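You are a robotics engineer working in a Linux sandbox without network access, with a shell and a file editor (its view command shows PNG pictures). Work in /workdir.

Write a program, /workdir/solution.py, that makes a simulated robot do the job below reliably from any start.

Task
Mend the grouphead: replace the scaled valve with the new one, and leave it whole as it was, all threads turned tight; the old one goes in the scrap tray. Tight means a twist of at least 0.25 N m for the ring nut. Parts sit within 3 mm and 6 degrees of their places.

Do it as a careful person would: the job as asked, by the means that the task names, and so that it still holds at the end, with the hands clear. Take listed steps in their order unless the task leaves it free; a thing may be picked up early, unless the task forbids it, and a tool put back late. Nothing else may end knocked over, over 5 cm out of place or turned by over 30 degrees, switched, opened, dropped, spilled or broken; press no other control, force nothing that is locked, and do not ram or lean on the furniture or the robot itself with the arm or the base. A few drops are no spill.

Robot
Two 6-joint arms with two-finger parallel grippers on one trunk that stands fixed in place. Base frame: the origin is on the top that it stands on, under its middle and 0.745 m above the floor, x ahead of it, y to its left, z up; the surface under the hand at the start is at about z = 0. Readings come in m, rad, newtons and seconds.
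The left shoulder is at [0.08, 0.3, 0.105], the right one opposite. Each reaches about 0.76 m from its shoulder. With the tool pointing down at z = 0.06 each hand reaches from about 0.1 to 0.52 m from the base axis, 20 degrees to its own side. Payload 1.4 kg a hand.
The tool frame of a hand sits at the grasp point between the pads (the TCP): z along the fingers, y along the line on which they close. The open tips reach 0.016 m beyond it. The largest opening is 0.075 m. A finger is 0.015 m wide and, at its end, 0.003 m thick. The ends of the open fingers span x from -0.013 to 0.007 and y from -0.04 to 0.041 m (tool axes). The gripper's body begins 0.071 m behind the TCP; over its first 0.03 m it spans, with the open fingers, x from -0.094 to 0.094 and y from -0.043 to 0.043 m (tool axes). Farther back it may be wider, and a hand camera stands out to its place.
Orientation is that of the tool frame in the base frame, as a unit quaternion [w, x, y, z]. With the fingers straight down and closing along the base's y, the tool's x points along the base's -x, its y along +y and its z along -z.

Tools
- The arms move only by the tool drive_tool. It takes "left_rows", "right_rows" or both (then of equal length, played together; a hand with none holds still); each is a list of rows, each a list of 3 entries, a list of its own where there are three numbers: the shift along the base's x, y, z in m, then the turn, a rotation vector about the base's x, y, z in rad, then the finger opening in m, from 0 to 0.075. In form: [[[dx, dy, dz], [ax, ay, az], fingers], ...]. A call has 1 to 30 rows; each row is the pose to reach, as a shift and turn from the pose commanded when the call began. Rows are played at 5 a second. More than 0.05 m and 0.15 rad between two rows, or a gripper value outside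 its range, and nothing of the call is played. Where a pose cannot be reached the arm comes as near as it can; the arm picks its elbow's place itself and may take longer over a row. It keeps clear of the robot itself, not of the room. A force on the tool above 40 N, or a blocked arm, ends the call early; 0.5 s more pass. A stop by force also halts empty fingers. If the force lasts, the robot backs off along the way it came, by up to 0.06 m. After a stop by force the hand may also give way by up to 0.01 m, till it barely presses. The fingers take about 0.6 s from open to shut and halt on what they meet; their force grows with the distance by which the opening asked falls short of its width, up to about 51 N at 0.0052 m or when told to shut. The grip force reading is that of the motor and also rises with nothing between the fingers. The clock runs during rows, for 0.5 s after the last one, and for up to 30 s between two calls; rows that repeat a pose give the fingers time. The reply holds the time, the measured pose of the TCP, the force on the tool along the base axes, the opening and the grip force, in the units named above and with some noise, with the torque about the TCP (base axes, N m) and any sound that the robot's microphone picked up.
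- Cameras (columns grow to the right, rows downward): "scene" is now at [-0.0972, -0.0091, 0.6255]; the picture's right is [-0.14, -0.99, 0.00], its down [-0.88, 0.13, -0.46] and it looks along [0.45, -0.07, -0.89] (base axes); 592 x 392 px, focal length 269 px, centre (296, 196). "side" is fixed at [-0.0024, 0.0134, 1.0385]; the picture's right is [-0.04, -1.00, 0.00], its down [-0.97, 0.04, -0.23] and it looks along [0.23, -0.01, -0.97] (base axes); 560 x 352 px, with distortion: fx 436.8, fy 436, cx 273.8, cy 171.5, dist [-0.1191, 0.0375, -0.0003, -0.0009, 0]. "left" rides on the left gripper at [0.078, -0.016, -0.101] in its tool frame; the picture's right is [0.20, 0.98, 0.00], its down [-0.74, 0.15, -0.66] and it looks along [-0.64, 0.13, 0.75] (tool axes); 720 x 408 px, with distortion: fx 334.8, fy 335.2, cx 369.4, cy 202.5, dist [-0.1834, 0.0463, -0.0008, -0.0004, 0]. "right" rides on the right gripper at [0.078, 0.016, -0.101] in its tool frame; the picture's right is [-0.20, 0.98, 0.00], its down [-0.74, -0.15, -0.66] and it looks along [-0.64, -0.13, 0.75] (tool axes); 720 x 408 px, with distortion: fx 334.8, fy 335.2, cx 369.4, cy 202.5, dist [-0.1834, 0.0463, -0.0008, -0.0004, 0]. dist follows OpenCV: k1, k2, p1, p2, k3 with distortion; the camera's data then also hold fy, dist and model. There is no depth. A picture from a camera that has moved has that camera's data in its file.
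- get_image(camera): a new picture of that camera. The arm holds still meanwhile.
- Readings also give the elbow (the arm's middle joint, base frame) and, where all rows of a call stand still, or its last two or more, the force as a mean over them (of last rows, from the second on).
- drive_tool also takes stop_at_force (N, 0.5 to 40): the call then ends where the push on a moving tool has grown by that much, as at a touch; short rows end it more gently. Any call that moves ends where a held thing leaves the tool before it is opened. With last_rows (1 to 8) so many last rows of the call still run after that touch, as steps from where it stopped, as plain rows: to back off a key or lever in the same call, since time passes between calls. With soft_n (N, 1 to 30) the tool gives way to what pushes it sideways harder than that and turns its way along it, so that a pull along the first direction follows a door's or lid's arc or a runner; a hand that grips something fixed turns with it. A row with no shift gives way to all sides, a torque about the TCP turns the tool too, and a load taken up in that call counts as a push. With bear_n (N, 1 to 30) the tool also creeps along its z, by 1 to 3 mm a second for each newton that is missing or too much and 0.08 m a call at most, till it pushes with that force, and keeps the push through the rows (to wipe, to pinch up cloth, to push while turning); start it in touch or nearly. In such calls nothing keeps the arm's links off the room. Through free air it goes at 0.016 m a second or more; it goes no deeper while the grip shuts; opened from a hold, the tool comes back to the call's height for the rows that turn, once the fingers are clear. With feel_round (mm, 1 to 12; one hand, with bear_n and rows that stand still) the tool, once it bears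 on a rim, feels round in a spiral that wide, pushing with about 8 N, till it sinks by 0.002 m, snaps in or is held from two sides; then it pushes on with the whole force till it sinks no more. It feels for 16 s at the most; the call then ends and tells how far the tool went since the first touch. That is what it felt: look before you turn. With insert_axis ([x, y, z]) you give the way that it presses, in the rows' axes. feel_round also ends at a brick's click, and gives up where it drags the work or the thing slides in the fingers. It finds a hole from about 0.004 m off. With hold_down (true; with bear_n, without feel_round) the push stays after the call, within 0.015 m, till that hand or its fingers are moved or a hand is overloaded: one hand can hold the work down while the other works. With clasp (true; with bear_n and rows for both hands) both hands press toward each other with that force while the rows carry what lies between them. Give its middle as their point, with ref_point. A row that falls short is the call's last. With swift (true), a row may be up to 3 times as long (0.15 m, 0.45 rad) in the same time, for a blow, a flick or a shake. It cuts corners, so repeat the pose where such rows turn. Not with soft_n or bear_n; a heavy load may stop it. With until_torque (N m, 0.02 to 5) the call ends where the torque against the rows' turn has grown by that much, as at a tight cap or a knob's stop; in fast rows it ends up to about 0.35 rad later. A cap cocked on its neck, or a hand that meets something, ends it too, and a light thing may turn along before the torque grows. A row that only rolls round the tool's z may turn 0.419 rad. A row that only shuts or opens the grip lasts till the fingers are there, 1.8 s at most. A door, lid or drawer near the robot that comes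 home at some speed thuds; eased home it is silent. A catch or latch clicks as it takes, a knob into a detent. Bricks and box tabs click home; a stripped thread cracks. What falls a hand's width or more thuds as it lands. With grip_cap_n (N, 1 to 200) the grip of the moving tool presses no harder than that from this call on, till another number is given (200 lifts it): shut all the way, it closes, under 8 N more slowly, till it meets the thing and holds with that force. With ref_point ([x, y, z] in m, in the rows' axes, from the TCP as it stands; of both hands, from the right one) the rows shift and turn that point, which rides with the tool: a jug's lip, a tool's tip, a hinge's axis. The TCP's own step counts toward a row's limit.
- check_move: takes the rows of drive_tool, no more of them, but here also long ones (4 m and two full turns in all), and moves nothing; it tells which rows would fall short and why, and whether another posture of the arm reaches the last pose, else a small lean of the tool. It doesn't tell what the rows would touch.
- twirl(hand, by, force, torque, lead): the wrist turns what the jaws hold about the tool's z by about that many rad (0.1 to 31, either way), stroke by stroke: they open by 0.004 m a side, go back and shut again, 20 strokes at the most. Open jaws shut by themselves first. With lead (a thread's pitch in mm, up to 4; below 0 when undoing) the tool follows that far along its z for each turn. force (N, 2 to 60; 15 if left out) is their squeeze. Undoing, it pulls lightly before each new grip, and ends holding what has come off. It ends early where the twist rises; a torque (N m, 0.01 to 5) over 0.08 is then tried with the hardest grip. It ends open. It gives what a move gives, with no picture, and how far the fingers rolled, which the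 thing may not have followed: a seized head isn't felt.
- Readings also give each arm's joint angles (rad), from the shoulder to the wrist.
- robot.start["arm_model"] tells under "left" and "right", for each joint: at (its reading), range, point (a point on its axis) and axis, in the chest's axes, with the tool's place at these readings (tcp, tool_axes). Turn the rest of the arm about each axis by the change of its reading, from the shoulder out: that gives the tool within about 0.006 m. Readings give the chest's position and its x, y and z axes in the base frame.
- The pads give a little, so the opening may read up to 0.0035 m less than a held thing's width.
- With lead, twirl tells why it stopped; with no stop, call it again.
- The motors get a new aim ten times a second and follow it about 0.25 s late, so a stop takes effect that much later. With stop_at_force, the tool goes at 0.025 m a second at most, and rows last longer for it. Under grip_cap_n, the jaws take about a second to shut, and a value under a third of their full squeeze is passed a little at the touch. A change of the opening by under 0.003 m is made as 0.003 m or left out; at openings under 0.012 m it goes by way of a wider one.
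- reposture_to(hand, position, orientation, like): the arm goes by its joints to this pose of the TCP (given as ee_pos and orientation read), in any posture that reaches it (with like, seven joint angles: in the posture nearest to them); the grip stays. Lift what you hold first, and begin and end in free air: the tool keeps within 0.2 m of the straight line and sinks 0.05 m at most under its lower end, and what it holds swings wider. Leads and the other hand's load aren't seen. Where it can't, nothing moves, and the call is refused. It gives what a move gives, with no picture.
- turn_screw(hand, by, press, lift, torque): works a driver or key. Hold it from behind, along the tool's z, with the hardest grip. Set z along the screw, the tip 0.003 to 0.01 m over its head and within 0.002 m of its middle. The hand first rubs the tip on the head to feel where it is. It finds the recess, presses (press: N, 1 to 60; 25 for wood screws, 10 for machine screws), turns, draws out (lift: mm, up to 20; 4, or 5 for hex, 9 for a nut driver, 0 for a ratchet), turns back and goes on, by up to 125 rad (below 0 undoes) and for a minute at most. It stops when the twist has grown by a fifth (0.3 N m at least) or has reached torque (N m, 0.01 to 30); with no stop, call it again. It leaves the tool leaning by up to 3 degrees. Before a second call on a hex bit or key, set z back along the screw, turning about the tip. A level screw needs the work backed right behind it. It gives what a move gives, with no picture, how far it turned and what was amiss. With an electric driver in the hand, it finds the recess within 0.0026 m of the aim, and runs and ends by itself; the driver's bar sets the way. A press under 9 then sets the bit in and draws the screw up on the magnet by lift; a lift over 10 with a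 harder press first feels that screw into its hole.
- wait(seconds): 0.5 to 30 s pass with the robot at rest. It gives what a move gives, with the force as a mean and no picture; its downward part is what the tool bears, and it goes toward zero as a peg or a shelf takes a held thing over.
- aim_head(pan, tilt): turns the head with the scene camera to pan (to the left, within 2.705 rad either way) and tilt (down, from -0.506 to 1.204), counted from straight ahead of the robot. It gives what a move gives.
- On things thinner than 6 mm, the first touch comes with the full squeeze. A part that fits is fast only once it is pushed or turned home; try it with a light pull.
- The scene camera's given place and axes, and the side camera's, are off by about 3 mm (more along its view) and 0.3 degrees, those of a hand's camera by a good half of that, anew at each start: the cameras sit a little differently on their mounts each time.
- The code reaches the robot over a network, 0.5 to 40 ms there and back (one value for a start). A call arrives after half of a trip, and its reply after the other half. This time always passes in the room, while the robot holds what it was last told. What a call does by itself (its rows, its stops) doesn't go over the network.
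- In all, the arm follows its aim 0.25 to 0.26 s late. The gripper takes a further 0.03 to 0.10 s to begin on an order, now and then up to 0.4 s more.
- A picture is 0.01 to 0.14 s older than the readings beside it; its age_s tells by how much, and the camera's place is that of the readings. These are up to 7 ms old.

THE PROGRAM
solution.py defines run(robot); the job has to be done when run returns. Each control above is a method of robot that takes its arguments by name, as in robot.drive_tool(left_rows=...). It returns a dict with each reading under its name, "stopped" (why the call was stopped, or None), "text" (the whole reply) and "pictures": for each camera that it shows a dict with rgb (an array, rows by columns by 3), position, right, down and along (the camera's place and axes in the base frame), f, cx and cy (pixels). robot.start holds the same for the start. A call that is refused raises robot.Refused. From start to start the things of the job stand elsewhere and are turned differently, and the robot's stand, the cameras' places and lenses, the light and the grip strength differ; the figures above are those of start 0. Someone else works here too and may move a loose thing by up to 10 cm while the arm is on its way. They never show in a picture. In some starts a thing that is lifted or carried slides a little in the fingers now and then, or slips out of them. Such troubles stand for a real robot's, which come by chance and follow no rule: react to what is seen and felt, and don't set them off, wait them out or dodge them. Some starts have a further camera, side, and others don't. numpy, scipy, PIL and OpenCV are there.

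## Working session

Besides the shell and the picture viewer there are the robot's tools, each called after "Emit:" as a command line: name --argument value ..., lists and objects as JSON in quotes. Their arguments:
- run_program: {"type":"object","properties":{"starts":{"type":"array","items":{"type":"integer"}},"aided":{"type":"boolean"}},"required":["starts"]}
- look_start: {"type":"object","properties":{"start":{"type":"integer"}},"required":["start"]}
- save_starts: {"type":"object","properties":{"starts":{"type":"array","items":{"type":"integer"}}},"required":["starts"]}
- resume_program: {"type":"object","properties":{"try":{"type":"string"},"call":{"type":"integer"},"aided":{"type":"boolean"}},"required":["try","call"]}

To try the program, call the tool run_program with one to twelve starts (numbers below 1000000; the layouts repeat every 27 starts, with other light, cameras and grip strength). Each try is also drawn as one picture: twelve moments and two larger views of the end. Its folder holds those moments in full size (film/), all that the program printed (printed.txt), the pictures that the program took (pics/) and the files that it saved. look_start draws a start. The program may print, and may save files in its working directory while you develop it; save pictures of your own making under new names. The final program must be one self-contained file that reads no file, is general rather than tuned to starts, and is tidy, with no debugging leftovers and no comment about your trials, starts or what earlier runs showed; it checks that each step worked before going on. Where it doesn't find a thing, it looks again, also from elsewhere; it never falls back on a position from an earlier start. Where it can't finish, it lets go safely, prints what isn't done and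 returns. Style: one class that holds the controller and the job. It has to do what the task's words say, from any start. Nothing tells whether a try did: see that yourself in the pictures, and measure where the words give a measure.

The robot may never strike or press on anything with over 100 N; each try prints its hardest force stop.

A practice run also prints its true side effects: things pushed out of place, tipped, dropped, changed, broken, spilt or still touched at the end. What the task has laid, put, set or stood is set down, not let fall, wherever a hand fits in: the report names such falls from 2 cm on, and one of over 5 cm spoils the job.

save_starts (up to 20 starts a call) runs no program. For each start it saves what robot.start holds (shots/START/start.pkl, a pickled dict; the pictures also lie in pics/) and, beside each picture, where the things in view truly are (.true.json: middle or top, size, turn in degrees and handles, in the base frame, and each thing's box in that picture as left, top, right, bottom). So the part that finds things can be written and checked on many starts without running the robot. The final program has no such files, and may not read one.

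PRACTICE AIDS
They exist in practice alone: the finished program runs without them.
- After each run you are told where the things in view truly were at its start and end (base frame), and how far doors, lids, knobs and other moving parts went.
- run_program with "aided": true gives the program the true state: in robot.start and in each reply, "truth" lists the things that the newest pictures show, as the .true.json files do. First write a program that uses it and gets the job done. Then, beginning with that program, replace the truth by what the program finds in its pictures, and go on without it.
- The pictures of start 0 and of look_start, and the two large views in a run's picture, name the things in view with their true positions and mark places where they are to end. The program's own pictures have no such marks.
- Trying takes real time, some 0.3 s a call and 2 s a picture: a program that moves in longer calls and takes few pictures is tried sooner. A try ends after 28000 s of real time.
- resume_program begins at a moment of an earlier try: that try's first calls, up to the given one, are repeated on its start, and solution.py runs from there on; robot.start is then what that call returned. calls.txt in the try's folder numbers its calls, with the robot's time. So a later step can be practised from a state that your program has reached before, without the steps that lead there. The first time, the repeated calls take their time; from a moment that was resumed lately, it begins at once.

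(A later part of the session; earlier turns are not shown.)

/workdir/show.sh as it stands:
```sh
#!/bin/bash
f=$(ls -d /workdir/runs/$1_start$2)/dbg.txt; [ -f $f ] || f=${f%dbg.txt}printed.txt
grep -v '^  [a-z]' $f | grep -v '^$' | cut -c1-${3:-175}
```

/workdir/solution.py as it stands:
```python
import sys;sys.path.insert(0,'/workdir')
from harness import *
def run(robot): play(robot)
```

```bash
cd /workdir; cat src/e_look.py src/f_find.py
```

```text
    # ---- seeing

    def snap(self, camera):
        return read_view(self.robot.get_image(camera=camera)['pictures'][camera])

    def board_edges(self, eye):
        (x0, y0, _), (x1, y1, top) = BOARD
        corners = np.array([(x0, y0, top), (x1, y0, top), (x1, y1, top), (x0, y1, top)])
        edges = [line(first, last, outward, LIGHT if (eye - first) @ outward > -0.003 else ANY, 0.01)
                 for first, last, outward in zip(corners, np.roll(corners, -1, 0), (-Y, X, Y, -X))]
        if eye[2] < 0.4:
            edges += [circle(np.array([x, y, SOCKET_TOP]), 0.0035, DARK, 0.003) for x, y in SOCKETS]
        return np.vstack(edges)

    def grouphead_edges(self, eye):
        plate = block_outline(*PLATE, 0.005, eye, DARK, 0.005)
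        upright = block_outline(*UPRIGHT, 0.0026, eye, DARK, 0.005)
        behind = upright[:, :3] + unit(upright[:, :3] - eye) * np.linspace(0, 0.15, 30)[:, None, None]
        edges = [plate, upright[distance([box(np.eye(4), *PLATE)], behind).min(0) > 0.002]]
        if not self.nut.fitted:
            edges += [lathe_outline(MOUTH, eye, 0.003), circle(MOUTH_TOP * Z, BORE, DARK, 0.003)]
        return np.vstack(edges)

    def unhidden(self, outline, frame, but=None):
        """An outline function that leaves out what other things hide."""
        solids = self.fixtures() + self.loose_things(but)

        def visible(eye):
            edges = outline(eye)
            points = carry(frame, edges[:, :3] + 0.003 * edges[:, 6:9])
            return edges[in_sight(solids, points, carry(frame, eye[None])[0], 0.006)]
        return visible

    def cover_hand(self, arm, view):
        """Mark what the gripper hides in its own camera's picture."""
        into, half = inverse(self.mount(arm, self.mean)), self.reading[arm.name + '_opening'] / 2
        for side in (-1, 1):
            finger = carry(into, (FINGER_HULL + half * Y) * [1, side, 1])
            paint(view, view.blind, finger[:6])
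            paint(view, view.blind, finger[4:])
        paint(view, view.blind, carry(into, np.array(list(product((0.010, -0.02), (-0.064, 0.064), (-0.063, -0.08))))))
        view.blind = cv2.dilate(view.blind, np.ones((7, 7)))

    def look(self, arm):
        """Take a picture with a hand camera and learn from it where the arm and the grouphead are."""
        view = self.snap(arm.name)
        half = self.reading[arm.name + '_opening'] / 2
        if half > 0.03:
            fingers = np.vstack([line((first + half * Y) * flip, (last + half * Y) * flip, outward * flip, DARK, 0.0025)
                                 for first, last, outward in FINGER_EDGES for flip in (X + Y + Z, X - Y + Z)])
            fit = fit_edges(view, [(lambda s: inverse(self.mount(arm, s)), lambda eye: fingers)], self.mean, self.cov)
            if fit.share[0] > 0.6:
                self.mean, self.cov = fit.mean, fit.cov
        self.cover_hand(arm, view)
        view.frame = self.camera(arm, self.mean)
        view.tracked = self.board is not None and self.track(arm, view)
        view.frame = self.camera(arm, self.mean)
        return view

    def track(self, arm, view):
        """Update the belief from the edges of board and grouphead. True if the grouphead was seen."""
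        for part in self.parts:
            frame = self.tool(arm) @ arm.in_hand if part is arm.held else part.frame
            if frame is not None and not part.fitted:
                view = blanked(view, lathe_solids(frame, part.sections), 0.002 if part is arm.held else 0.005)
        bodies = [(lambda s: inverse(self.camera(arm, s)) @ self.board, self.unhidden(self.board_edges, self.board)),
                  (lambda s: inverse(self.camera(arm, s)) @ self.grouphead(s),
                   self.unhidden(self.grouphead_edges, self.grouphead()))]
        drift = np.zeros(len(self.mean))
        drift[arm.own][PASSING], drift[HEAD] = 0.001, (0.0003, 0.0003, 0.003)
        for doubt in (1, 8):
            fit = fit_edges(view, bodies, self.mean, self.cov + np.diag((doubt * drift) ** 2))
            if fit.found.sum() > max(15, 0.62 * fit.count.sum()):
                self.mean, self.cov = fit.mean, fit.cov
                return fit.found[1] > max(12, 0.5 * fit.count[1])
        return False

    def viewpoints(self, arm, target, away):
        """Tool poses from which the hand camera sees the target, best first."""
        headings, leans = np.meshgrid(np.arange(-np.pi, np.pi, 0.26), np.arange(-0.3, 0.9, 0.15))
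        tools = turn(Z, headings.ravel()) @ turn(Y, -leans.ravel()) @ DOWNWARD
        sight = carry(arm.mount, away * unit(np.array([[0, -0.2, 1]])))[0]
        tools[:, :3, 3] = target - tools[:, :3, :3] @ sight
        solids = self.surroundings(arm)
        cost = self.rate(arm, tools[:, None], OPEN, solids) + leans.ravel() ** 2
        tools = tools[[i for i in np.argsort(cost) if cost[i] < np.inf]]
        if len(tools):
            tools = tools[self.clearance(arm, self.joints_for(arm, tools), solids) > 0.025]
        return [tool for tool in tools if in_sight(solids, target[None], (tool @ arm.mount)[:3, 3], 0.03)[0]]

    def views_of(self, target, distances, arms=None):
        """Pictures of a place from different sides, by the nearer hand as far as it can take them."""
        taken = []
        for away in distances:
            for arm in arms or sorted(self.arms, key=lambda arm: length(arm.chain.offsets[0] - target)):
                tools = [tool for tool in self.viewpoints(arm, target, away)
                         if all(length(turn_between(tool, other)) > 0.8 for other in taken)]
                if tools:
                    self.rest(self.other(arm))
                    arm.opening = OPEN if arm.held is None else arm.opening
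                    self.travel(arm, tools[0])
                    taken.append(tools[0])
                    yield self.look(arm)
                    break

    def overview(self):
        """A picture from the head with both arms out of the way."""
        for arm in self.arms:
            self.rest(arm)
        return self.snap('scene')

    def seek(self, name, find, view):
        """Find a thing in a picture, or else in further ones from the head and the hands."""
        def views():
            yield view
            yield self.overview()
            for y in (0.1, -0.1):
                yield from self.views_of(np.array([0.3, y, 0.08]), (0.34, 0.3))

        for found in map(find, views()):
            if found is not None:
                return found
        raise RuntimeError(f'the {name} is not to be seen')

    def from_above(self, view, image, height):
        """An image laid onto a level plane in 2 mm cells, and the cells' positions."""
        cells = np.stack(np.meshgrid(np.arange(0.08, 0.7, 0.002), np.arange(-0.6, 0.6, 0.002), [height], indexing='ij'), -1)
        return sample(image, project(view, cells[:, :, 0]), np.nan), cells[:, :, 0]

    def fit_flat(self, view, outline, guess, spread, height=0.0):
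        """Fit the place (x, y, yaw) of something that stands level."""
        body = lambda s: inverse(view.frame) @ flat(s) @ rise(height), outline
        return fit_edges(view, [body], np.array(guess, float), np.diag(spread) ** 2)

    def find_board(self, view):
        """Find the board by the grouphead's dark plate with white board on both sides."""
        light, cells = self.from_above(view, view.channels[DARK], PLATE[1][2])
        light = np.nan_to_num(light - np.nanmean(light))
        grid = np.stack(np.meshgrid(*[np.arange(-0.2, 0.201, 0.002)] * 2, [0.02], indexing='ij'), -1)[:, :, 0]
        merits, yaws = [], np.arange(-0.6, 0.61, 0.15)
        for yaw in yaws:
            gap = distance([box(turn(Z, yaw), PLATE[0], PLATE[1][:2] + (1,)), ], grid + 0.5 * Z)
            dome = distance([cylinder(turn(Z, yaw), -0.05, 0, -1, 1, 0.05)], grid)
            plate, around = (gap < 0) & (dome > 0), (gap > 0.004) & (gap < 0.03)
            merits.append(cv2.filter2D(light, -1, around / around.sum() - plate / plate.sum()))
        merit, fits = np.max(merits, 0), []

        def outline(eye):
            return np.vstack([self.board_edges(eye), block_outline(*PLATE, 0.005, eye, DARK, 0.005)])

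        for _ in range(5):
            cell = np.unravel_index(merit.argmax(), merit.shape)
            guess = *cells[cell][:2], yaws[np.argmax(merits, 0)[cell]]
            fits.append(self.fit_flat(view, outline, guess, (0.01, 0.01, 0.1)))
            merit[length(cells - cells[cell]) < 0.05] = -np.inf
        best = max(fits, key=lambda fit: fit.strength[0])
        return flat(best.mean) if best.share[0] > 0.5 else None

    def find_grouphead(self, view):
        """Find how far the grouphead has been shifted and turned on the board."""
        body, shifts = (lambda s: inverse(view.frame) @ self.board @ flat(s), self.grouphead_edges), np.arange(-0.1, 0.11, 0.04)
        fits = [fit_edges(view, [body], np.array(guess), np.diag([0.02, 0.02, 0.2]) ** 2)
                for guess in product(shifts, shifts, (-0.3, 0.3))]
        best = max(fits, key=lambda fit: fit.strength[0])
        return best.mean if best.share[0] > 0.5 else None

    def sees_grouphead(self, arm):
        return any(view.tracked for view in self.views_of(self.grouphead()[:3, 3] + 0.1 * Z, (0.26, 0.22), [arm]))

    def arrive(self, arm, tool, at_grouphead):
        """Travel to a pose and look. If the grouphead matters and is not recognised, check it from elsewhere."""
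        self.travel(arm, tool)
        view = self.look(arm)
        if view.tracked or not at_grouphead:
            return view
        if self.sees_grouphead(arm):
            self.travel(arm, tool)
            return self.look(arm)
        self.mean[HEAD] = self.seek('grouphead', self.find_grouphead, self.overview())
        self.cov[HEAD, HEAD] += np.diag([0.005, 0.005, 0.04]) ** 2
        self.sees_grouphead(arm)
        raise RuntimeError('the grouphead is not where it was')

    def find_leaflet(self, view):
        """Find the leaflet behind the board by its outline and its dark panel."""
        def outline(eye):
            edges = []
            for (low, high), kind, step in ((LEAFLET, LIGHT, 0.02), (LEAFLET_PANEL, DARK, 0.006)):
                corners = np.array([(0, low[1], low[2]), (0, high[1], low[2]), (0, high[1], high[2]), (0, low[1], high[2])])
                edges += [line(first, last, outward, kind, step)
                          for first, last, outward in zip(corners, np.roll(corners, -1, 0), (-Z, Y, Z, -Y))]
            edges = np.vstack(edges)
            edges[:, :9] = (edges[:, :9].reshape(-1, 3) @ spin(LEAFLET_LEAN * Y).T).reshape(-1, 9)
            return edges

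        yaw = np.arctan2(self.board[1, 0], self.board[0, 0])
        guesses = carry(self.board, np.array([(0.16, y, 0) for y in np.arange(-0.24, 0.25, 0.04)]))
        fits = [self.fit_flat(view, outline, (x, y, yaw), (0.02, 0.02, 0.08)) for x, y, _ in guesses]
        best = max(fits, key=lambda fit: fit.strength[0])
        return flat(best.mean) if best.share[0] > 0.5 else None

    def tray_edges(self, eye):
        return block_outline(*TRAY, 0.005, eye, RED, 0.005)

    def find_tray(self, view):
        """Find the red tray in a picture."""
        redness, cells = self.from_above(view, -view.channels[RED], BOARD_TOP + TRAY[1][2] / 2)
        count, labels, stats, _ = cv2.connectedComponentsWithStats(np.uint8(redness > np.nanmedian(redness) + 0.5))
        fits = []
        for label in np.flatnonzero((stats[:, 4] > 500) & (stats[:, 4] < 5000)):
            middle = cells[labels == label].mean(0)
            height = min(self.ground(middle), BOARD_TOP)
            for yaw in np.arange(0, np.pi, np.pi / 6):
                fits.append((self.fit_flat(view, self.tray_edges, (*middle[:2], yaw), (0.008, 0.008, 0.2), height), height))
        if fits:
            best, height = max(fits, key=lambda pair: pair[0].strength[0])
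            if best.share[0] > 0.45:
                return flat(best.mean) @ rise(height)
        return None

    def tray_stays(self, view):
        """Check the tray's place in a hand's picture, and find it anew if it is not there."""
        before, (x, y, height) = self.tray, self.tray[:3, 3]
        guess = x, y, np.arctan2(before[1, 0], before[0, 0])
        fit = self.fit_flat(view, self.unhidden(self.tray_edges, before), guess, (0.006, 0.006, 0.06), height)
        if fit.found[0] > max(12, 0.5 * fit.count[0]):
            self.tray = flat(fit.mean) @ rise(height)
            return length((self.tray - before)[:3, 3]) < 0.01
        self.tray = None
        self.tray = self.seek('scrap tray', self.find_tray, view)
        return False

    def ground(self, point):
        """The height of the table, the board, the grouphead's plate or the tray's floor under a point."""
        floors = [(self.board, *BOARD), (self.grouphead(), *PLATE)]
        if self.tray is not None:
            floors.append((self.tray, TRAY[0], TRAY[1][:2] + (TRAY_FLOOR,)))
        return max([0.0] + [frame[2, 3] + high[2] for frame, low, high in floors
                            if distance([box(frame, low[:2] + (-1,), high[:2] + (1,))], point[None])[0] < 0])


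    # ---- finding the parts

    def resting(self, part, point, heading, tilt):
        """The pose of a part that is tilted from upright and rests at a point's level with its middle over it."""
        frame = turn(Z, heading) @ turn(Y, tilt) @ rise(-part.height / 2)
        lowest = min(frame[2, 3] + z * np.cos(tilt) - radius * abs(np.sin(tilt))
                     for bottom, top, radius, _ in part.sections for z in (bottom, top))
        return pose(point - lowest * Z) @ frame

    def fit_part(self, view, part, guess):
        """Refine a guess of a part's pose with a picture; its merit grows with the edges that bear it out."""
        frame, cov = guess.frame, np.diag([0] * 6 + [0.0003 / part.sections[-1][2], 0.0007 / part.height]) ** 2
        cov[:6, :6] = guess.cov
        outline = self.unhidden(lambda eye: part_outline(part, eye), frame, but=part)
        fit = fit_edges(view, [(lambda s: inverse(view.frame) @ displaced(part, frame, s), outline)], np.zeros(8), cov, 1.0)
        count, found = fit.count[0], fit.found[0]
        merit = (found + 2.5 * count * fit.strength[0]) / (count + 15) - 0.006 * fit.surprise ** 2
        return Record(frame=displaced(part, frame, fit.mean[:6]), merit=guess.merit + merit, seen=found / (count + 5),
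                      cov=fit.cov[:6, :6] + np.diag([0.0007] * 3 + [0.01] * 3) ** 2, fit=fit)

    def guess(self, part, point, heading, tilt):
        level = point * [1, 1, 0] + self.ground(point) * Z
        return Record(frame=self.resting(part, level, heading, tilt), merit=0.0,
                      cov=np.diag([0.006, 0.006, 0.004, 0.1, 0.1, 0.2]) ** 2)

    def identify(self, part, views, point):
        """The pose near a point, among all ways of resting, that the pictures bear out best."""
        solids = self.fixtures() + self.loose_things(but=part)

        def free(guess):
            return distance(solids, middle_of(part, guess.frame)[None])[0] > 0.001

        def best(count, guesses, views):
            for view in views:
                guesses = [self.fit_part(view, part, guess) for guess in guesses if free(guess)]
            return sorted(filter(free, guesses), key=lambda guess: -guess.merit)[:count]

        def anew(result, along):
            x, y, z = result.frame[:3, 2]
            tilt = min({tilt for _, tilt in ways}, key=lambda tilt: abs(np.cos(tilt) - z))
            return self.guess(part, middle_of(part, result.frame @ rise(along)), np.arctan2(y, x), tilt)

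        headings = np.arange(0, np.pi if part is self.spring else 2 * np.pi, np.pi / 6)
        ways = [(0, 0)] + [(0, np.pi)] * (part is self.nut or part is self.cover) + list(product(headings, [max(part.rests)]))
        results = []
        for spot in point + 0.017 * np.vstack([0 * X, ROUND[::6, :3, 0]]):
            if not results or results[0].merit < 1.15:
                results = best(10, results + best(10, [self.guess(part, spot, *way) for way in ways], views[:1]), [])
        results = best(3, [anew(result, 0.0) for result in results], views)
        results += best(1, [anew(result, along) for result in results for along in (-0.005, 0.0, 0.005)], views[::-1])
        return max(results + [self.guess(part, point, 0, 0)], key=lambda result: result.merit)

    def clues(self, part):
        """Places where the head camera sees brass or a change, likeliest first, and then those hidden from it."""
        view, before = self.overview(), self.scene
        self.scene = view
        if part.sections[-1][3] == BRASS:
            image = np.median(view.channels[BRASS]) - view.channels[BRASS] - 0.2
        else:
            change = np.log(view.rgb + 12) - np.log(before.rgb + 12)
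            image = np.abs(cv2.GaussianBlur(change, (0, 0), 0.9) - cv2.GaussianBlur(change, (0, 0), 8)).max(2) - 0.07
        known = [solid for arm in self.arms for solid in self.arm_solids(arm)] + self.part_solids(but=part)
        known += [cylinder(self.grouphead(), 0, 0, 0.085, 0.105, 0.023), self.leaflet_solid()]
        heat, cells = self.from_above(view, np.clip(image, 0, 0.3) * (blanked(view, known, 0.004).blind == 0), 0.025)
        heat = cv2.GaussianBlur(np.nan_to_num(heat), (0, 0), 5) * (distance([box(self.board, *BOARD)], cells) < 0.17)
        peaks = (heat > 0.004) & (heat == cv2.dilate(heat, np.ones((21, 21))))
        promise = heat[peaks] * np.exp(-length((cells[peaks] - part.last_seen)[:, :2]) / 0.2)
        points = list(cells[peaks][np.argsort(-promise)[:4]])
        cells = cells[::15, ::15].reshape(-1, 3)
        cells = cells[(distance(self.fixtures(), cells + 0.01 * Z) > 0.004) & (length(cells - self.board[:3, 3]) < 0.16)]
        hidden = cells[~in_sight(self.fixtures() + self.loose_things(but=part), cells, view.frame[:3, 3], 0.01, 0.004)]
        return points + sorted(hidden, key=lambda cell: length(cell - part.last_seen))

    def shows_coils(self, view):
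        """Whether the spring's coils are seen round the valve's stem."""
        axis = carry(self.grouphead(), np.linspace(MOUTH_TOP, MOUTH_TOP + 0.013, 30)[:, None] * Z)
        pixel = project(view, axis + 0.007 * unit((view.frame[:3, 3] - axis) * [1, 1, 0]))
        return (sample(view.channels[STRIPED], pixel) * ~unseen(view, pixel)).mean() < -0.3

    def on_stack(self, part, views):
        """The pose in which a part is seen on the grouphead's mouth, and how well it is seen."""
        if part is self.spring and any(map(self.shows_coils, views)):
            return self.seat(part), 1.0
        results = []
        for height in (0.0, 0.01, 0.02, 0.03, 0.04):
            guess = Record(frame=self.seat(part) @ rise(height), merit=0.0,
                           cov=np.diag([0.001 + 0.15 * height] * 2 + [0.004] + [0.03 + 6 * height] * 2 + [0.01]) ** 2)
            for view in views:
                guess = self.fit_part(view, part, guess)
            results.append(guess)
        best = max(results, key=lambda result: result.merit)
        return best.frame, best.merit / max(len(views), 1.2)

    def seated(self, part, frame):
        local = inverse(self.seat(part)) @ frame
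        return length(local[:3, 3]) < 0.005 and local[2, 2] > np.cos(0.15)

    def near(self, part, point):
        """The pose in which a part is seen resting near a point, and how well it is seen."""
        views = list(self.views_of(point, (0.22, 0.18)))
        best = self.identify(part, views, point)
        return best.frame, best.merit / max(len(views), 1.2)

    def sightings(self, part):
        mouth = self.grouphead()[:3, 3] + 0.125 * Z
        if length((part.last_seen - mouth)[:2]) < 0.05:
            yield self.on_stack(part, list(self.views_of(mouth, (0.19, 0.17))))
        for point in self.clues(part):
            yield self.near(part, point)

    def find(self, part):
        """Search for a part whose place is not known, passing over places where it was twice missed."""
        best, most = None, 0.6
        for frame, merit in self.sightings(part):
            if merit > most and sum(length(middle_of(part, frame) - miss) < 0.01 for miss in part.missed_at) < 2:
                best, most = frame, merit
            if most > 0.85:
                break
        if best is None:
            part.missed_at = []
            raise RuntimeError(f'the {part.name} is not to be seen')
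        part.frame, part.fitted = best, self.seated(part, best)

    def lose(self, part, frame):
        part.frame, part.fitted, part.last_seen = None, False, middle_of(part, frame)

    def give_up_place(self, part, frame):
        part.missed_at.append(middle_of(part, frame))
        self.lose(part, frame)

    def confirm(self, part, view):
        """Check and refine a loose part's pose from close by."""
        guess = Record(frame=part.frame, merit=0.0, cov=np.diag([0.002, 0.002, 0.001, 0.02, 0.02, 0.06]) ** 2)
        result = self.fit_part(view, part, guess)
        if result.seen < 0.45:
            self.lose(part, part.frame)
            raise RuntimeError(f'the {part.name} is no longer where it was')
        part.frame = result.frame

    def fit_held(self, arm, view, swing):
        """Fit the held part in a picture, supposing that it has swung by about an angle between the pads."""
        tool = self.tool(arm)
        pads = tool @ rise(0.005)
        frame = pads @ turn(Y, swing) @ inverse(pads) @ tool @ arm.in_hand
        along, closing = frame[:3, 2], tool[:3, 1]
        across, lever = np.cross(closing, along), np.cross(closing, middle_of(arm.held, frame) - pads[:3, 3])
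        modes = np.array([[*0.003 * along, 0, 0, 0], [*0.0015 * across, 0, 0, 0], [*0.0005 * closing, 0, 0, 0],
                          (0.08 if swing else 0.04) * np.r_[lever, closing], [0, 0, 0, *0.01 * across]])
        return self.fit_part(view, arm.held, Record(frame=frame, merit=0.0, cov=modes.T @ modes))

    def measure_held(self, arm, view):
        """See how the held part has slid or swung between the fingers."""
        result = self.fit_held(arm, view, 0.0)
        if result.seen > 0.4:
            arm.in_hand = inverse(self.tool(arm)) @ result.frame
            return
        result = max((self.fit_held(arm, view, swing) for swing in np.arange(-1.65, 1.7, 0.14)), key=lambda fit: fit.merit)
        if result.seen > 0.55:
            arm.in_hand = inverse(self.tool(arm)) @ result.frame
            raise RuntimeError(f'the {arm.held.name} has swung in the fingers')
```

```bash
cd /workdir; cat src/g_handle.py src/h_job.py
```

```text
    # ---- handling the parts

    def station(self, part, frames=None, cost=0.0):
        """Poses at which a part may be taken or left, by default its seat, with the way up from them."""
        seat = frames is None
        frames = np.reshape(self.seat(part) if seat else frames, (-1, 4, 4))
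        lift = 0.04
        if length((frames[0] - self.grouphead())[:2, 3]) < 0.025:
            tops = [other.seat + other.height for other in self.parts if other.fitted and other is not part]
            lift = max(max(tops + [MOUTH_TOP]) + 0.008 - frames[0, 2, 3], 0.02)
        return Record(frames=frames, cost=np.zeros(len(frames)) + cost, lift=lift, seat=seat)

    def free_spots(self, part, tilt=0.0):
        """Places on the board or beside it where a part can stand, or lie in any direction, clear of everything."""
        across = np.r_[np.arange(-0.2, 0.21, 0.04), -0.31, 0.31]
        spots = carry(self.board, np.array(list(product(np.arange(-0.095, 0.07, 0.04), across, [0.0]))))
        spots[:, 2] = [self.ground(spot) for spot in spots]
        gap = distance(self.fixtures() + self.loose_things(but=part), spots + 0.01 * Z)
        cost = 2 * np.exp(-(gap - 0.04) / 0.015) + (spots[:, 2] < BOARD_TOP)
        chosen = []
        for i in np.argsort(cost):
            apart = not tilt or all(length(spots[i] - spots[j]) > 0.1 for j in chosen)
            chosen += [i] * bool(gap[i] > 0.035 and spots[i, 2] <= BOARD_TOP and apart)
        ways = list(product(chosen, np.arange(8 if tilt else 1) * np.pi / 4))
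        return self.station(part, [self.resting(part, spots[i], heading, tilt) for i, heading in ways], [cost[i] for i, _ in ways])

    def tray_spots(self, part):
        """Poses in which a part lies in the middle of the tray, or nearly lies."""
        if self.tray is None:
            self.tray = self.seek('scrap tray', self.find_tray, self.snap('scene'))
        middle = carry(self.tray, TRAY_FLOOR * Z[None])[0]
        ways = np.array(list(product(np.arange(12) * np.pi / 6, (0.8, 1.05, 1.3))))
        return self.station(part, [self.resting(part, middle, *way) for way in ways], 2 * (1.3 - ways[:, 1]))

    def rate_station(self, arm, station, grips, openings, solids, taking):
        """The cost of each grip at each pose of a station, with the fingers open and shut, and the tool's poses.

        It is less where the hand is upright, where its camera looks down, and for a grip not yet tried in this step.
        """
        tools = station.frames[:, None] @ grips
        series = rise(np.array([0, station.lift])) @ tools[:, :, None]
        cost = station.cost[:, None] + 0.5 * np.arccos(np.clip(-tools[..., 2, 2], -1, 1)) ** 2
        cost += (30 if taking else 1) * tools[..., 2, 1] ** 2
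        cost += (8 if station.seat else 2) * np.maximum((tools @ arm.mount)[..., 2, 2] + 0.45, 0) ** 2
        for opening, poses in zip(openings, (series, series[:, :, :1])):
            worth = cost < station.cost[:, None] + 5
            cost[worth] += self.rate(arm, poses[worth], min(opening, OPEN), solids) / 2
            cost[~worth] = np.inf
        for tool in self.tried * taking:
            cost += np.exp(-(((tools - tool) * [4, 4, 4, 50]) ** 2).sum((-2, -1)))
        return cost, tools

    def grips(self, part, source, goal):
        """Ways to grip a part, each all round its axis, with the least that they can cost, cheapest first.

        The hand is drawn back from a slender lying part just so far that the fingertips clear the ground.
        """
        options, leans = [], np.r_[0.09, 0.18, 0.27, np.arange(0.36, np.pi, 0.1)]
        tilts = [np.arccos(np.clip(station.frames[:, 2, 2], -1, 1)) for station in (source, goal)]
        resting = rise(-self.ground(middle_of(part, source.frames[0]))) @ source.frames[0]
        for (rank, (height, width)), lean in product(enumerate(part.holds), np.r_[0, leans, -leans]):
            pitches = np.array([np.abs(abs(lean) - tilt).min() for tilt in tilts])
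            inward = 0.008 * np.sin(lean) ** 4 * np.sign(part.height / 2 - height)
            frames = rise(height + inward) @ ROUND @ turn(Y, -lean) @ DOWNWARD
            tool = min(resting @ frames, key=lambda tool: tool[2, 2])
            lowest = (carry(tool, FINGER_BALLS[:, :3])[:, 2] - FINGER_BALLS[:, 3]).min()
            wider = lathe_solids(np.eye(4), [shape for shape in part.sections if shape[2] > width / 2 + 0.001])
            for tip_gap in (0.0015, 0.005) if lowest < 0.0015 else (None,):
                back = 0.0 if tip_gap is None else (tip_gap - lowest) / max(-tool[2, 2], 0.1)
                fingers = carry(frames[0] @ rise(-back), FINGER_BALLS[:, :3] + width / 2 * Y)
                if pitches.max() > 1.65 or back > 0.0168 or (distance(wider, fingers) < FINGER_BALLS[:, 3] + 0.0005).any():
                    continue
                for margin, cramped in ((0.030, 0.0), (0.014, 1.2)):
                    extra = 0.6 * rank + 150 * back + 0.4 * np.sin(lean) ** 2 + 0.05 * lean ** 2 + cramped
                    options.append(Record(frames=frames @ rise(-back), width=width, gape=min(OPEN, width + margin),
                                          tip_gap=tip_gap, extra=extra, least=extra + 0.5 * pitches @ pitches))
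        return sorted(options, key=lambda option: option.least)

    def plan(self, part, source, goal):
        """The best arm and grip to take a part from one station to another, and the cost from each pose."""
        best = Record(cost=np.inf)
        costs = np.full(len(source.frames), np.inf)
        around = [self.surroundings(arm, but=part) for arm in self.arms]
        for grip, (arm, solids) in product(self.grips(part, source, goal), zip(self.arms, around)):
            if grip.least + source.cost.min() + goal.cost.min() >= best.cost:
                break
            taking, tools = self.rate_station(arm, source, grip.frames, (grip.gape, grip.width), solids, True)
            if taking.min() < np.inf:
                leaving, _ = self.rate_station(arm, goal, grip.frames, (grip.width + RELEASE, grip.width), solids, False)
                costs = np.minimum(costs, taking.min(1) + leaving.min() + grip.extra)
                if costs.min() < best.cost:
                    index = np.unravel_index(taking.argmin(), taking.shape)
                    best = Record(cost=costs.min(), arm=arm, tool=tools[index], in_hand=inverse(grip.frames[index[1]]),
                                  width=grip.width, gape=grip.gape, tip_gap=grip.tip_gap)
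        best.costs = costs
        return best

    def destinations(self, part, goal):
        """The goal, then free places from which a new grip leads there, then any free places."""
        yield goal
        for tilt in part.rests:
            stops = self.free_spots(part, tilt)
            stops.cost = self.plan(part, stops, goal).costs
            yield stops
        for tilt in part.rests:
            yield self.free_spots(part, tilt)

    def tool_at(self, near, in_hand, frame):
        """The tool pose, turned least from a near one, that has a held part's foot and axis at a pose."""
        rotation = aligned(near[:3, :3] @ in_hand[:3, 2], frame[:3, 2]) @ near[:3, :3]
        return pose(frame[:3, 3] - rotation @ in_hand[:3, 3], rotation)

    def lower(self, arm, tool):
        """Go down to a pose and a little beyond, or until something bears. Returns the height left."""
        height = self.miss(arm, tool)[2]
        for _ in range(20):
            aim, before = max(height - 0.006, -0.004), height
            self.nudge(arm, rise(aim) @ tool, free=False)
            height = self.miss(arm, tool)[2]
            if before - height < 0.0012 or height < -0.002 or (aim == -0.004 and height < 0.001):
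                break
        return height

    def feel_round(self, arm):
        """Circle with a light downward push, so that a part that rests on a rim drops in."""
        angles = np.linspace(0, 6 * np.pi, 31)
        radii = 0.0035 * np.sin(angles / 6)
        shifts = np.stack([radii * np.cos(angles), radii * np.sin(angles), np.full(len(angles), -0.004)], 1)
        self.follow(arm, self.joints_for(arm, pose(shifts) @ self.tool(arm)), free=False)

    def let_go(self, arm, opening, lift):
        """Open the fingers and rise clear."""
        self.relax(arm)
        tool, arm.held = self.tool(arm), None
        self.squeeze(arm, min(opening, OPEN))
        self.glide(arm, rise(lift) @ tool)

    def take(self, part, source, plan):
        """Pick a part up."""
        arm = plan.arm
        self.rest(self.other(arm))
        arm.opening = plan.gape
        view = self.arrive(arm, rise(source.lift) @ plan.tool, source.seat)
        if not source.seat:
            part.frame = plan.tool @ plan.in_hand
            self.confirm(part, view)
        frame = self.seat(part) if part.fitted else part.frame
        tool = self.tool_at(plan.tool, plan.in_hand, frame)
        self.settle(arm, rise(min(0.025, source.lift)) @ tool, 0.002)
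        self.tried.append(tool)
        if plan.tip_gap is None:
            self.settle(arm, tool)
        else:
            self.settle(arm, rise(0.007) @ tool, 0.0015)
            frame = rise(self.lower(arm, rise(-plan.tip_gap - 0.002) @ tool) - 0.003) @ frame
        self.relax(arm)
        blocked = self.miss(arm, tool)[2] > 0.007
        if blocked or abs(self.squeeze(arm, 0.0, grip_cap_n=part.squeeze) - plan.width) > 0.004:
            self.give_up_place(part, frame)
            self.let_go(arm, plan.gape, source.lift)
            raise RuntimeError(f'the fingers missed the {part.name}')
        tool = self.tool(arm)
        in_hand = inverse(tool) @ frame
        arm.in_hand = pose(in_hand[:3, 3] * [1, 0, 1], aligned(Z, unit(in_hand[:3, 2] * [1, 0, 1])))
        arm.held, arm.width = part, plan.width
        part.fitted, part.frame, part.missed_at = False, None, []
        self.glide(arm, rise(source.lift) @ tool, free=False)

    def leave(self, arm, wanted):
        """Set the held part down at a station, or on a free place if its grip allows no more, and let go."""
        part, grips, solids = arm.held, ROUND @ inverse(arm.in_hand), self.surroundings(arm)
        for goal in self.destinations(part, wanted):
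            cost, tools = self.rate_station(arm, goal, grips, (arm.width + RELEASE, arm.width), solids, False)
            if cost.min() < np.inf:
                break
        else:
            raise RuntimeError(f'the {part.name} cannot be set down as it is held')
        index = np.unravel_index(cost.argmin(), cost.shape)
        tool = tools[index]
        view = self.arrive(arm, rise(goal.lift + 0.008 * length(tool[:2, 2])) @ tool, goal.seat)
        self.measure_held(arm, view)
        if goal.seat:
            self.settle(arm, rise(goal.lift) @ self.tool_at(tool, arm.in_hand, self.seat(part)), 0.003)
            self.measure_held(arm, self.look(arm))
        frame = self.seat(part) if goal.seat else goal.frames[index[0]]
        if self.in_tray(part, frame) and not self.tray_stays(view):
            raise RuntimeError('the scrap tray has been moved')
        tool = self.tool_at(tool, arm.in_hand, frame)
        self.settle(arm, rise(goal.lift - 0.003 if goal.seat else 0.008) @ tool, 0.0008 if goal.seat else 0.002)
        height = self.lower(arm, tool)
        for _ in range(3):
            if goal.seat and height > 0.003:
                self.feel_round(arm)
                height = self.lower(arm, pose(self.miss(arm, tool) * [1, 1, 0]) @ tool)
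        if height > (part.guided if goal.seat else 0.010):
            self.glide(arm, rise(goal.lift) @ tool, free=False)
            raise RuntimeError(f'the {part.name} does not go down')
        part.frame, part.fitted = pose(self.miss(arm, tool) * [1, 1, 0]) @ frame, goal.seat
        self.let_go(arm, arm.width + RELEASE, goal.lift)
        if goal.seat:
            self.squeeze(arm, OPEN)
            seen, merit = self.on_stack(part, [self.look(arm)])
            if merit < 0.55 or not self.seated(part, seen):
                self.lose(part, frame)

    def in_tray(self, part, frame):
        if self.tray is None or frame is None:
            return False
        return (np.abs(carry(inverse(self.tray), middle_of(part, frame)[None])[0, :2]) < np.subtract(TRAY[1][:2], 0.008)).all()

    def holder(self, part):
        return next((arm for arm in self.arms if arm.held is part), None)

    def transfer(self, part, wanted):
        """Bring a part to a station, or on its way where no single grip leads there."""
        if self.holder(part) is not None:
            return self.leave(self.holder(part), wanted)
        ends = [np.eye(4)] + [rise(part.height) @ turn(X, np.pi)] * (part is self.spring)
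        source = self.station(part, None if part.fitted else part.frame @ np.array(ends))
        for goal in self.destinations(part, wanted):
            plan = self.plan(part, source, goal)
            if plan.cost < np.inf:
                self.take(part, source, plan)
                return self.leave(plan.arm, goal)
        self.give_up_place(part, source.frames[0])
        raise RuntimeError(f'no arm can move the {part.name}')

    def bring(self, part, goal, arrived):
        """Handle a part until it has arrived, searching for it whenever it is lost."""
        for _ in range(5):
            if self.holder(part) is None and part.frame is None and not part.fitted:
                self.find(part)
            if self.holder(part) is None and arrived():
                return
            self.transfer(part, goal(part))
        raise RuntimeError(f'the {part.name} does not stay where it is put')
    # ---- the ring nut

    def plan_strokes(self):
        """The arm and the tool poses round the nut, relative to its seat, that give the longest strokes."""
        options, headings = [], np.arange(-np.pi, np.pi, 0.1)
        for arm, lean in product(self.arms, np.arange(0, 0.45, 0.07)):
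            away = self.seat(self.nut)[:3, 3] - arm.chain.offsets[0]
            grips = turn(Z, np.arctan2(away[1], away[0]) + headings) @ rise(self.nut.holds[0][0]) @ turn(Y, -lean) @ DOWNWARD
            tools = pose(self.grouphead()[:3, 3]) @ rise(self.nut.seat + np.array([0, 0.012])) @ grips[:, None]
            cost = self.rate(arm, tools, OPEN, self.surroundings(arm, but=self.nut))
            fine = (cost < np.inf) & (np.abs(self.joints_for(arm, tools)[:, 0, 5]) < 1.75)
            for run in np.split(np.arange(len(fine)), np.flatnonzero(~fine)):
                run = run[fine[run]]
                if len(run) > 8:
                    options.append((len(run) * 0.1 - 6 * lean, arm, grips[run]))
        if not options:
            raise RuntimeError('no arm can turn the ring nut')
        return max(options, key=lambda option: option[0])[1:]

    def on_nut(self, grips):
        return pose(self.seat(self.nut)[:3, 3]) @ grips

    def over_nut(self, arm, grips):
        """A tool pose clear above the nut, at the middle of the stroke, leaning as little as the reach allows."""
        tools = rise(0.045) @ self.on_nut(grips[len(grips) // 2]) @ turn(Y, -np.arange(0, 0.8, 0.05))
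        return tools[np.argmax(joint_room(arm.chain, self.joints_for(arm, tools)) > 0.04)]

    def swing(self, arm, grips, index):
        """Swing the open fingers round the nut to one of the grips."""
        now = length(turn_between(grips, self.tool(arm))).argmin()
        way = np.linspace(now, index, abs(index - now) + 1).round().astype(int)
        self.follow(arm, self.joints_for(arm, self.on_nut(grips[way])))

    def reach_nut(self, arm, grips):
        self.rest(self.other(arm))
        arm.opening = OPEN
        self.arrive(arm, self.over_nut(arm, grips), True)
        self.glide(arm, self.on_nut(grips[len(grips) // 2]))

    def leave_nut(self, arm, grips):
        self.swing(arm, grips, len(grips) // 2)
        self.glide(arm, self.over_nut(arm, grips))

    def regrip_nut(self, arm, grips, squeeze):
        """Shut the fingers on the nut at the first of the grips."""
        self.swing(arm, grips, 0)
        self.look(arm)
        self.settle(arm, self.on_nut(grips[0]))
        self.relax(arm)
        self.squeeze(arm, 0.0, grip_cap_n=squeeze)
        self.check_nut(arm)

    def check_nut(self, arm):
        if abs(self.reading[arm.name + '_opening'] - self.nut.holds[0][1]) > 0.004:
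            raise RuntimeError('the ring nut is not between the fingers')

    def stroke(self, arm, angle, sink=0.0, **options):
        """Turn the held nut along its thread. False if the robot ended the stroke early."""
        first, axis = self.tool(arm), pose(self.seat(self.nut)[:3, 3])
        angles = np.linspace(0, angle, int(abs(angle) / 0.1) + 2)[1:]
        tools = rise(angles * PITCH / (2 * np.pi) - sink) @ axis @ turn(Z, angles) @ inverse(axis) @ first
        whole = self.follow(arm, self.joints_for(arm, tools), free=False, **options)
        turned = (turn_between(first, self.tool(arm))[2] - angle / 2 + np.pi) % (2 * np.pi) - np.pi + angle / 2
        self.nut.loosened = np.clip(self.nut.loosened + turned * PITCH / (2 * np.pi), 0, THREAD)
        self.cov[HEAD, HEAD] += np.diag([0.001, 0.001, 0.02]) ** 2
        self.check_nut(arm)
        return whole

    def rises(self, arm):
        """Try the held nut with a light pull."""
        tool = self.tool(arm)
        self.glide(arm, rise(0.006) @ tool, free=False)
        risen = self.miss(arm, tool)[2]
        self.glide(arm, tool, free=False)
        return risen > 0.0035

    def unscrew(self):
        """Undo the nut until a light pull lifts it."""
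        arm, grips = self.plan_strokes()
        self.reach_nut(arm, grips)
        for _ in range(25):
            self.regrip_nut(arm, grips, self.nut.squeeze)
            self.stroke(arm, 0.1 * (len(grips) - 1))
            free = self.nut.loosened > 0.9 * THREAD and self.rises(arm)
            self.squeeze(arm, OPEN)
            if free:
                return self.leave_nut(arm, grips)
        raise RuntimeError('the ring nut does not come off')

    def tighten(self, arm, grips):
        """Turn the nut on in small steps with the hardest grip. True once it bears the twist."""
        self.regrip_nut(arm, grips[max(0, len(grips) // 2 - 5):], 200)
        first, axis, twists = self.tool(arm), pose(self.seat(self.nut)[:3, 3]), [0.0]
        for angle in np.arange(0.03, 0.8, 0.03):
            self.follow(arm, self.joints_for(arm, axis @ turn(Z, -angle) @ inverse(axis) @ first[None]), free=False)
            twists.append(self.reading[arm.name + '_ft_torque'][2])
            if min(twists[-2:]) > TIGHT:
                break
        self.check_nut(arm)
        self.relax(arm)
        self.squeeze(arm, OPEN)
        return min(twists[-2:]) > TIGHT

    def screw_down(self):
        """Run the nut down its thread and tighten it. It stays loose if it jams early or never gets to an end."""
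        arm, grips = self.plan_strokes()
        grips, angle, jams = grips[::-1], 0.1 * (len(grips) - 1), 0
        self.reach_nut(arm, grips)
        for _ in range(int(2 * np.pi * (THREAD / PITCH + 3) / angle) + 3):
            self.regrip_nut(arm, grips, self.nut.squeeze)
            whole = self.stroke(arm, -angle, 0.0015, until_torque=0.3)
            self.squeeze(arm, OPEN)
            self.renew_aim(arm)
            jams = 0 if whole else jams + 1
            self.tight = not whole and self.nut.loosened < PITCH and self.tighten(arm, grips)
            if self.tight or jams > 2:
                break
        self.leave_nut(arm, grips)

    # ---- the job

    def survey(self):
        """Find the things from above, and learn each arm's errors from a few looks at the grouphead."""
        view = read_view(self.robot.start['pictures']['scene'])
        self.board = self.seek('grouphead', self.find_board, view)
        self.leaflet = self.find_leaflet(view)
        self.tray = self.find_tray(view)
        for arm in self.arms:
            list(self.views_of(carry(self.board, 0.11 * Z[None])[0], (0.3, 0.25), [arm]))
        self.new_valve.last_seen = carry(self.board, np.array([(*SOCKETS[0], 0)]))[0]
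        self.scene = self.overview()
        if self.leaflet is None:
            self.leaflet = self.find_leaflet(self.scene)
        self.find(self.new_valve)

    def take_off(self, part):
        """Take a part off the grouphead and stand it on the board."""
        def off():
            return not part.fitted and length((middle_of(part, part.frame) - self.grouphead()[:3, 3])[:2]) > 0.03
        self.bring(part, self.free_spots, off)

    def scrap(self, part):
        """Lay a part in the tray, and see that it lies there."""
        def lies_there():
            if self.in_tray(part, part.frame):
                part.frame, merit = self.near(part, middle_of(part, part.frame))
                if merit < 0.6:
                    self.lose(part, part.frame)
                    raise RuntimeError(f'the {part.name} is not seen in the tray')
            return self.in_tray(part, part.frame)
        self.bring(part, self.tray_spots, lies_there)

    def put_in(self, part):
        """Put a part on its seat."""
        self.bring(part, self.station, lambda: part.fitted)

    def back_off(self):
        """After a mishap, open the fingers that hold nothing and rise clear."""
        for arm in self.arms:
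            if arm.held is None and arm.opening == 0:
                self.squeeze(arm, OPEN if self.reading[arm.name + '_opening'] > 0.03 else 0.04)
            if not arm.resting and self.clearance(arm, arm.joints, self.obstacles()) < 0.015:
                ways = rise(np.array([0.04, 0.03, 0.02, 0.01, 0.0])) @ self.tool(arm)
                self.glide(arm, ways[np.argmax(joint_room(arm.chain, self.joints_for(arm, ways)) > 0)], free=False)

    def persist(self, step, *parts):
        """Do a step, taking it up again after each mishap. False if it keeps failing."""
        self.tried = []
        for attempt in range(ATTEMPTS):
            try:
                if attempt:
                    self.back_off()
                step(*parts)
                return True
            except (RuntimeError, self.robot.Refused) as mishap:
                print('Mishap:', mishap)
        return False

    def withdraw(self):
        """Set down whatever is still held, and put both arms aside."""
        self.back_off()
        for arm in self.arms:
            if arm.held is not None:
                self.leave(arm, self.free_spots(arm.held))
        for arm in self.arms:
            self.rest(arm)

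    def mend(self):
        """Do the steps in their order, and put the top together anew if the nut does not get tight."""
        parts = self.nut, self.cover, self.spring
        opening = [('undo the ring nut', self.unscrew)] + [(f'take off the {part.name}', self.take_off, part) for part in parts]
        exchange = [('scrap the scaled valve', self.scrap, self.old_valve), ('fit the new valve', self.put_in, self.new_valve)]
        closing = [(f'fit the {part.name}', self.put_in, part) for part in parts[::-1]] + [('tighten the ring nut', self.screw_down)]
        steps, repeats = [('find the things', self.survey)] + opening + exchange + closing, 2
        while steps and self.persist(*steps[0][1:]):
            steps.pop(0)
            if not steps and not self.tight and repeats:
                steps, repeats = opening + closing, repeats - 1
        self.persist(self.withdraw)
        if self.tight:
            print('The grouphead is mended.')
        else:
            print('Not done:', '; '.join(step[0] for step in steps or closing[-1:]))

def run(robot):
    Mender(robot).mend()
```

```bash
cd /workdir; cp solution.py dev_stub.py; cp built.py solution.py; ./show.sh 024 105 190 | sed -n '/fit the\|put_in new/,$p'; cat rep.py
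```

```text
== step 197 put_in new valve
 plan new valve none 1.7s
 plan new valve: left cost 5.44 lean 66 pitch 33 gape 0.038 tip 0.0015 inhand [-48.   -0.   35.8] 5.6s
 plan new valve: left cost 9.63 lean 89 pitch 12 gape 0.038 tip 0.005 inhand [-50.   -0.   16.8] 2.7s
 confirm 201 new valve 91/98 moved [-0.5 -0.3 -0.3] before err [ 0.8 -1.1  0.7] tilt 101/99 after err [ 0.2 -1.4  0.4] tilt 100/99
 lower 208 None n=1 miss [-0.6 -0.5 15. ] F [4.7, -4.7, 4.3]
Mishap: the fingers missed the new valve
 near 219 new valve [358. -74.  25.] merit 1.24 [363.5 -67.4  21.3] err [ 0.8 -0.9  0.3] tilt 101/99 21s
 plan new valve none 1.3s
 plan new valve: left cost 5.45 lean 66 pitch 33 gape 0.038 tip 0.0015 inhand [-48.   -0.   35.8] 4.3s
 plan new valve: left cost 10.06 lean 72 pitch 29 gape 0.038 tip 0.0015 inhand [-49.   -0.   30.6] 3.3s
 confirm 223 new valve 84/94 moved [-0.8 -1.2 -0. ] before err [ 0.8 -0.9  0.3] tilt 101/99 after err [-0.  -2.1  0.3] tilt 100/99
 lower 231 None n=2 miss [ 1.7 -1.3  6.2] F [2.1, -2.0, 0.9]
   !! 234 drive_tool ['stopped in row 2 (left hand): the held thing left the tool; the commanded pose is now the measured one']
Mishap: the new valve slipped out of the fingers
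 near 244 new valve [404. -42.  25.] merit 1.15 [426.5 -60.6  12.3] err [ 2.8 -0.8 -0.7] tilt 90/82 72s
 plan new valve none 7.7s
 plan new valve: left cost 5.44 lean 66 pitch 33 gape 0.038 tip 0.0015 inhand [-48.   -0.   35.8] 13.3s
 plan new valve none 7.2s
 plan new valve: left cost 0.94 lean 5 pitch 5 gape 0.038 tip None inhand [ 5.2  0.  57.8] 0.9s
 plan new valve none 3.0s
 plan new valve none 6.0s
 plan new valve none 3.2s
Mishap: no arm can move the new valve
 near 250 new valve [404. -42.  25.] merit 1.15 [426.6 -60.6  12.1] err [ 2.9 -0.8 -0.9] tilt 89/82 64s
 plan new valve none 7.6s
 plan new valve: left cost 5.43 lean 66 pitch 33 gape 0.038 tip 0.0015 inhand [-48.   -0.   35.8] 16.3s
 plan new valve none 13.0s
 plan new valve: left cost 0.93 lean 5 pitch 5 gape 0.038 tip None inhand [ 5.2  0.  57.8] 2.4s
 plan new valve none 7.3s
 plan new valve none 13.5s
 plan new valve none 6.5s
Mishap: no arm can move the new valve
 near 256 new valve [404. -44.  25.] merit 1.16 [426.1 -60.7  12.6] err [ 2.4 -0.9 -0.4] tilt 90/82 53s
 near 259 new valve [410.  30.  25.] merit 0.20 [431.8  15.4   9.1] err [ 8.1 75.2 -3.9] tilt 95/82 69s
 near 266 new valve [380.  30.  25.] merit 0.12 [368.3  34.7  20.5] err [-55.4  94.5   7.5] tilt 98/82 82s
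 near 269 new valve [410.  60.  25.] merit 0.19 [431.5  44.4   9. ] err [  7.7 104.2  -4. ] tilt 100/82 52s
 near 272 new valve [380.  60.  25.] merit 0.18 [384.   59.   21.5] err [-39.7 118.8   8.5] tilt 100/82 38s
 near 276 new valve [290. -60.  25.] merit 0.20 [254.6 -53.4  30.1] err [-169.2    6.4   17.1] tilt 96/82 50s
 near 280 new valve [320.  30.  25.] merit 0.22 [350.8  28.6  34.9] err [-73.   88.4  21.9] tilt 96/82 35s
 near 283 new valve [410.  90.  25.] merit 0.18 [432.2  77.9   8.3] err [  8.5 137.8  -4.7] tilt 102/82 47s
 near 286 new valve [380.  90.  25.] merit 0.19 [382.8  67.3  45.4] err [-40.9 127.1  32.4] tilt 1/82 43s
 near 289 new valve [410. 120.  25.] merit 0.28 [378.3 119.9  19.6] err [-45.5 179.7   6.6] tilt 97/82 35s
 near 292 new valve [380. 120.  25.] merit 0.23 [372.9  96.1  21.3] err [-50.9 155.9   8.3] tilt 99/82 35s
 near 300 new valve [260.  30.  25.] merit 0.22 [280.8  38.   44.1] err [-143.    97.8   31.1] tilt 99/82 38s
 near 304 new valve [290. 120.  25.] merit 0.14 [279.2 118.3  36.1] err [-144.5  178.1   23.1] tilt 99/82 39s
 near 308 new valve [290. 210.  25.] merit 0.19 [303.7 186.5  22.2] err [-120.   246.3    9.2] tilt 101/82 45s
Mishap: the new valve is not to be seen
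== step 308 withdraw
Not done: fit the new valve; fit the valve spring; fit the valve cover; fit the ring nut; tighten the ring nut
from harness import *
_logs={}
def rdir(run): return glob.glob('/workdir/runs/%03d_start%s'%(run if isinstance(run,tuple) else (run,'*')))[0]
def log(run):
    if run not in _logs:
        if len(_logs)>1: _logs.clear()
        _logs[run]=pickle.load(open(rdir(run)+'/log.pkl','rb'))
    return _logs[run]
def looks(run): return sorted(int(f[-7:-4]) for f in glob.glob(rdir(run)+'/look*.pkl'))
def state(run,n,cls=Mender):
    d=pickle.load(open(rdir(run)+f'/look{n:03d}.pkl','rb'));m=cls.__new__(cls);vars(m).update(d)
    for p,spec in zip(m.parts,(NUT,COVER,SPRING,OLD_VALVE,NEW_VALVE)): vars(p).update(spec,height=spec['sections'][0][0]+spec['sections'][-1][1])
    r=log(run)[n][2];v=read_view(r['pictures'][d['arm']]);arm=None
    if d['arm']!='scene':
        arm=m.arms[d['arm']=='right'];m.cover_hand(arm,v);v.frame=m.camera(arm,m.mean)
    m.truth={t['name']:t for x in log(run)[:n+1] for t in x[2].get('truth',[]) or [] if 'centre' in t}
    return m,arm,v
def world(m,p):
    b=m.truth['white parts board']['centre'];return carry(m.board,(np.array(p)-[b[0]+0.015,b[1],0])[None])[0]
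def where(m,arm,part):
    return m.tool(arm)@arm.in_hand if arm.held is part else m.seat(part) if part.fitted else part.frame
def crop(v,c,sc,half):
    x0,y0=np.round(c).astype(int)-half
    im=np.pad(v.rgb,((300,300),(300,300),(0,0)))[y0+300:y0+300+2*half,x0+300:x0+300+2*half]
    return bgr(Record(rgb=im),sc),np.array([x0,y0])
def zoom(v,frame,sections,sc=5,half=70,draw=True):
    im,o=crop(v,project(v,carry(frame,np.array([[0,0,sections[-1][1]/2]])))[0],sc,half)
    if draw:
        e=lathe_outline(sections,(inverse(frame)@v.frame)[:3,3],0.001);dots(im,project(v,carry(frame,e[:,:3]))-o,sc)
    return im
def cases():
    """(run, look, part index) for the close views of fallen parts"""
    import re
    for s in(2,5,7,21):
        run=(18,s);L=open(rdir(run)+'/printed.txt').read().split('\n');k=[i for i,l in enumerate(L) if 'truth ring nut' in l][-1];p=-1
        for l in L[k:]:
            if 'truth' in l: p+=1
            if 'look' in l: yield run,int(l.split()[1]),p
def step(run,n,cls=Mender):
    d=pickle.load(open(rdir(run)+f'/step{n:03d}.pkl','rb'));m=cls.__new__(cls);vars(m).update(d);m.tried=[]
    for p,spec in zip(m.parts,(NUT,COVER,SPRING,OLD_VALVE,NEW_VALVE)): vars(p).update(spec)
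    return m
```

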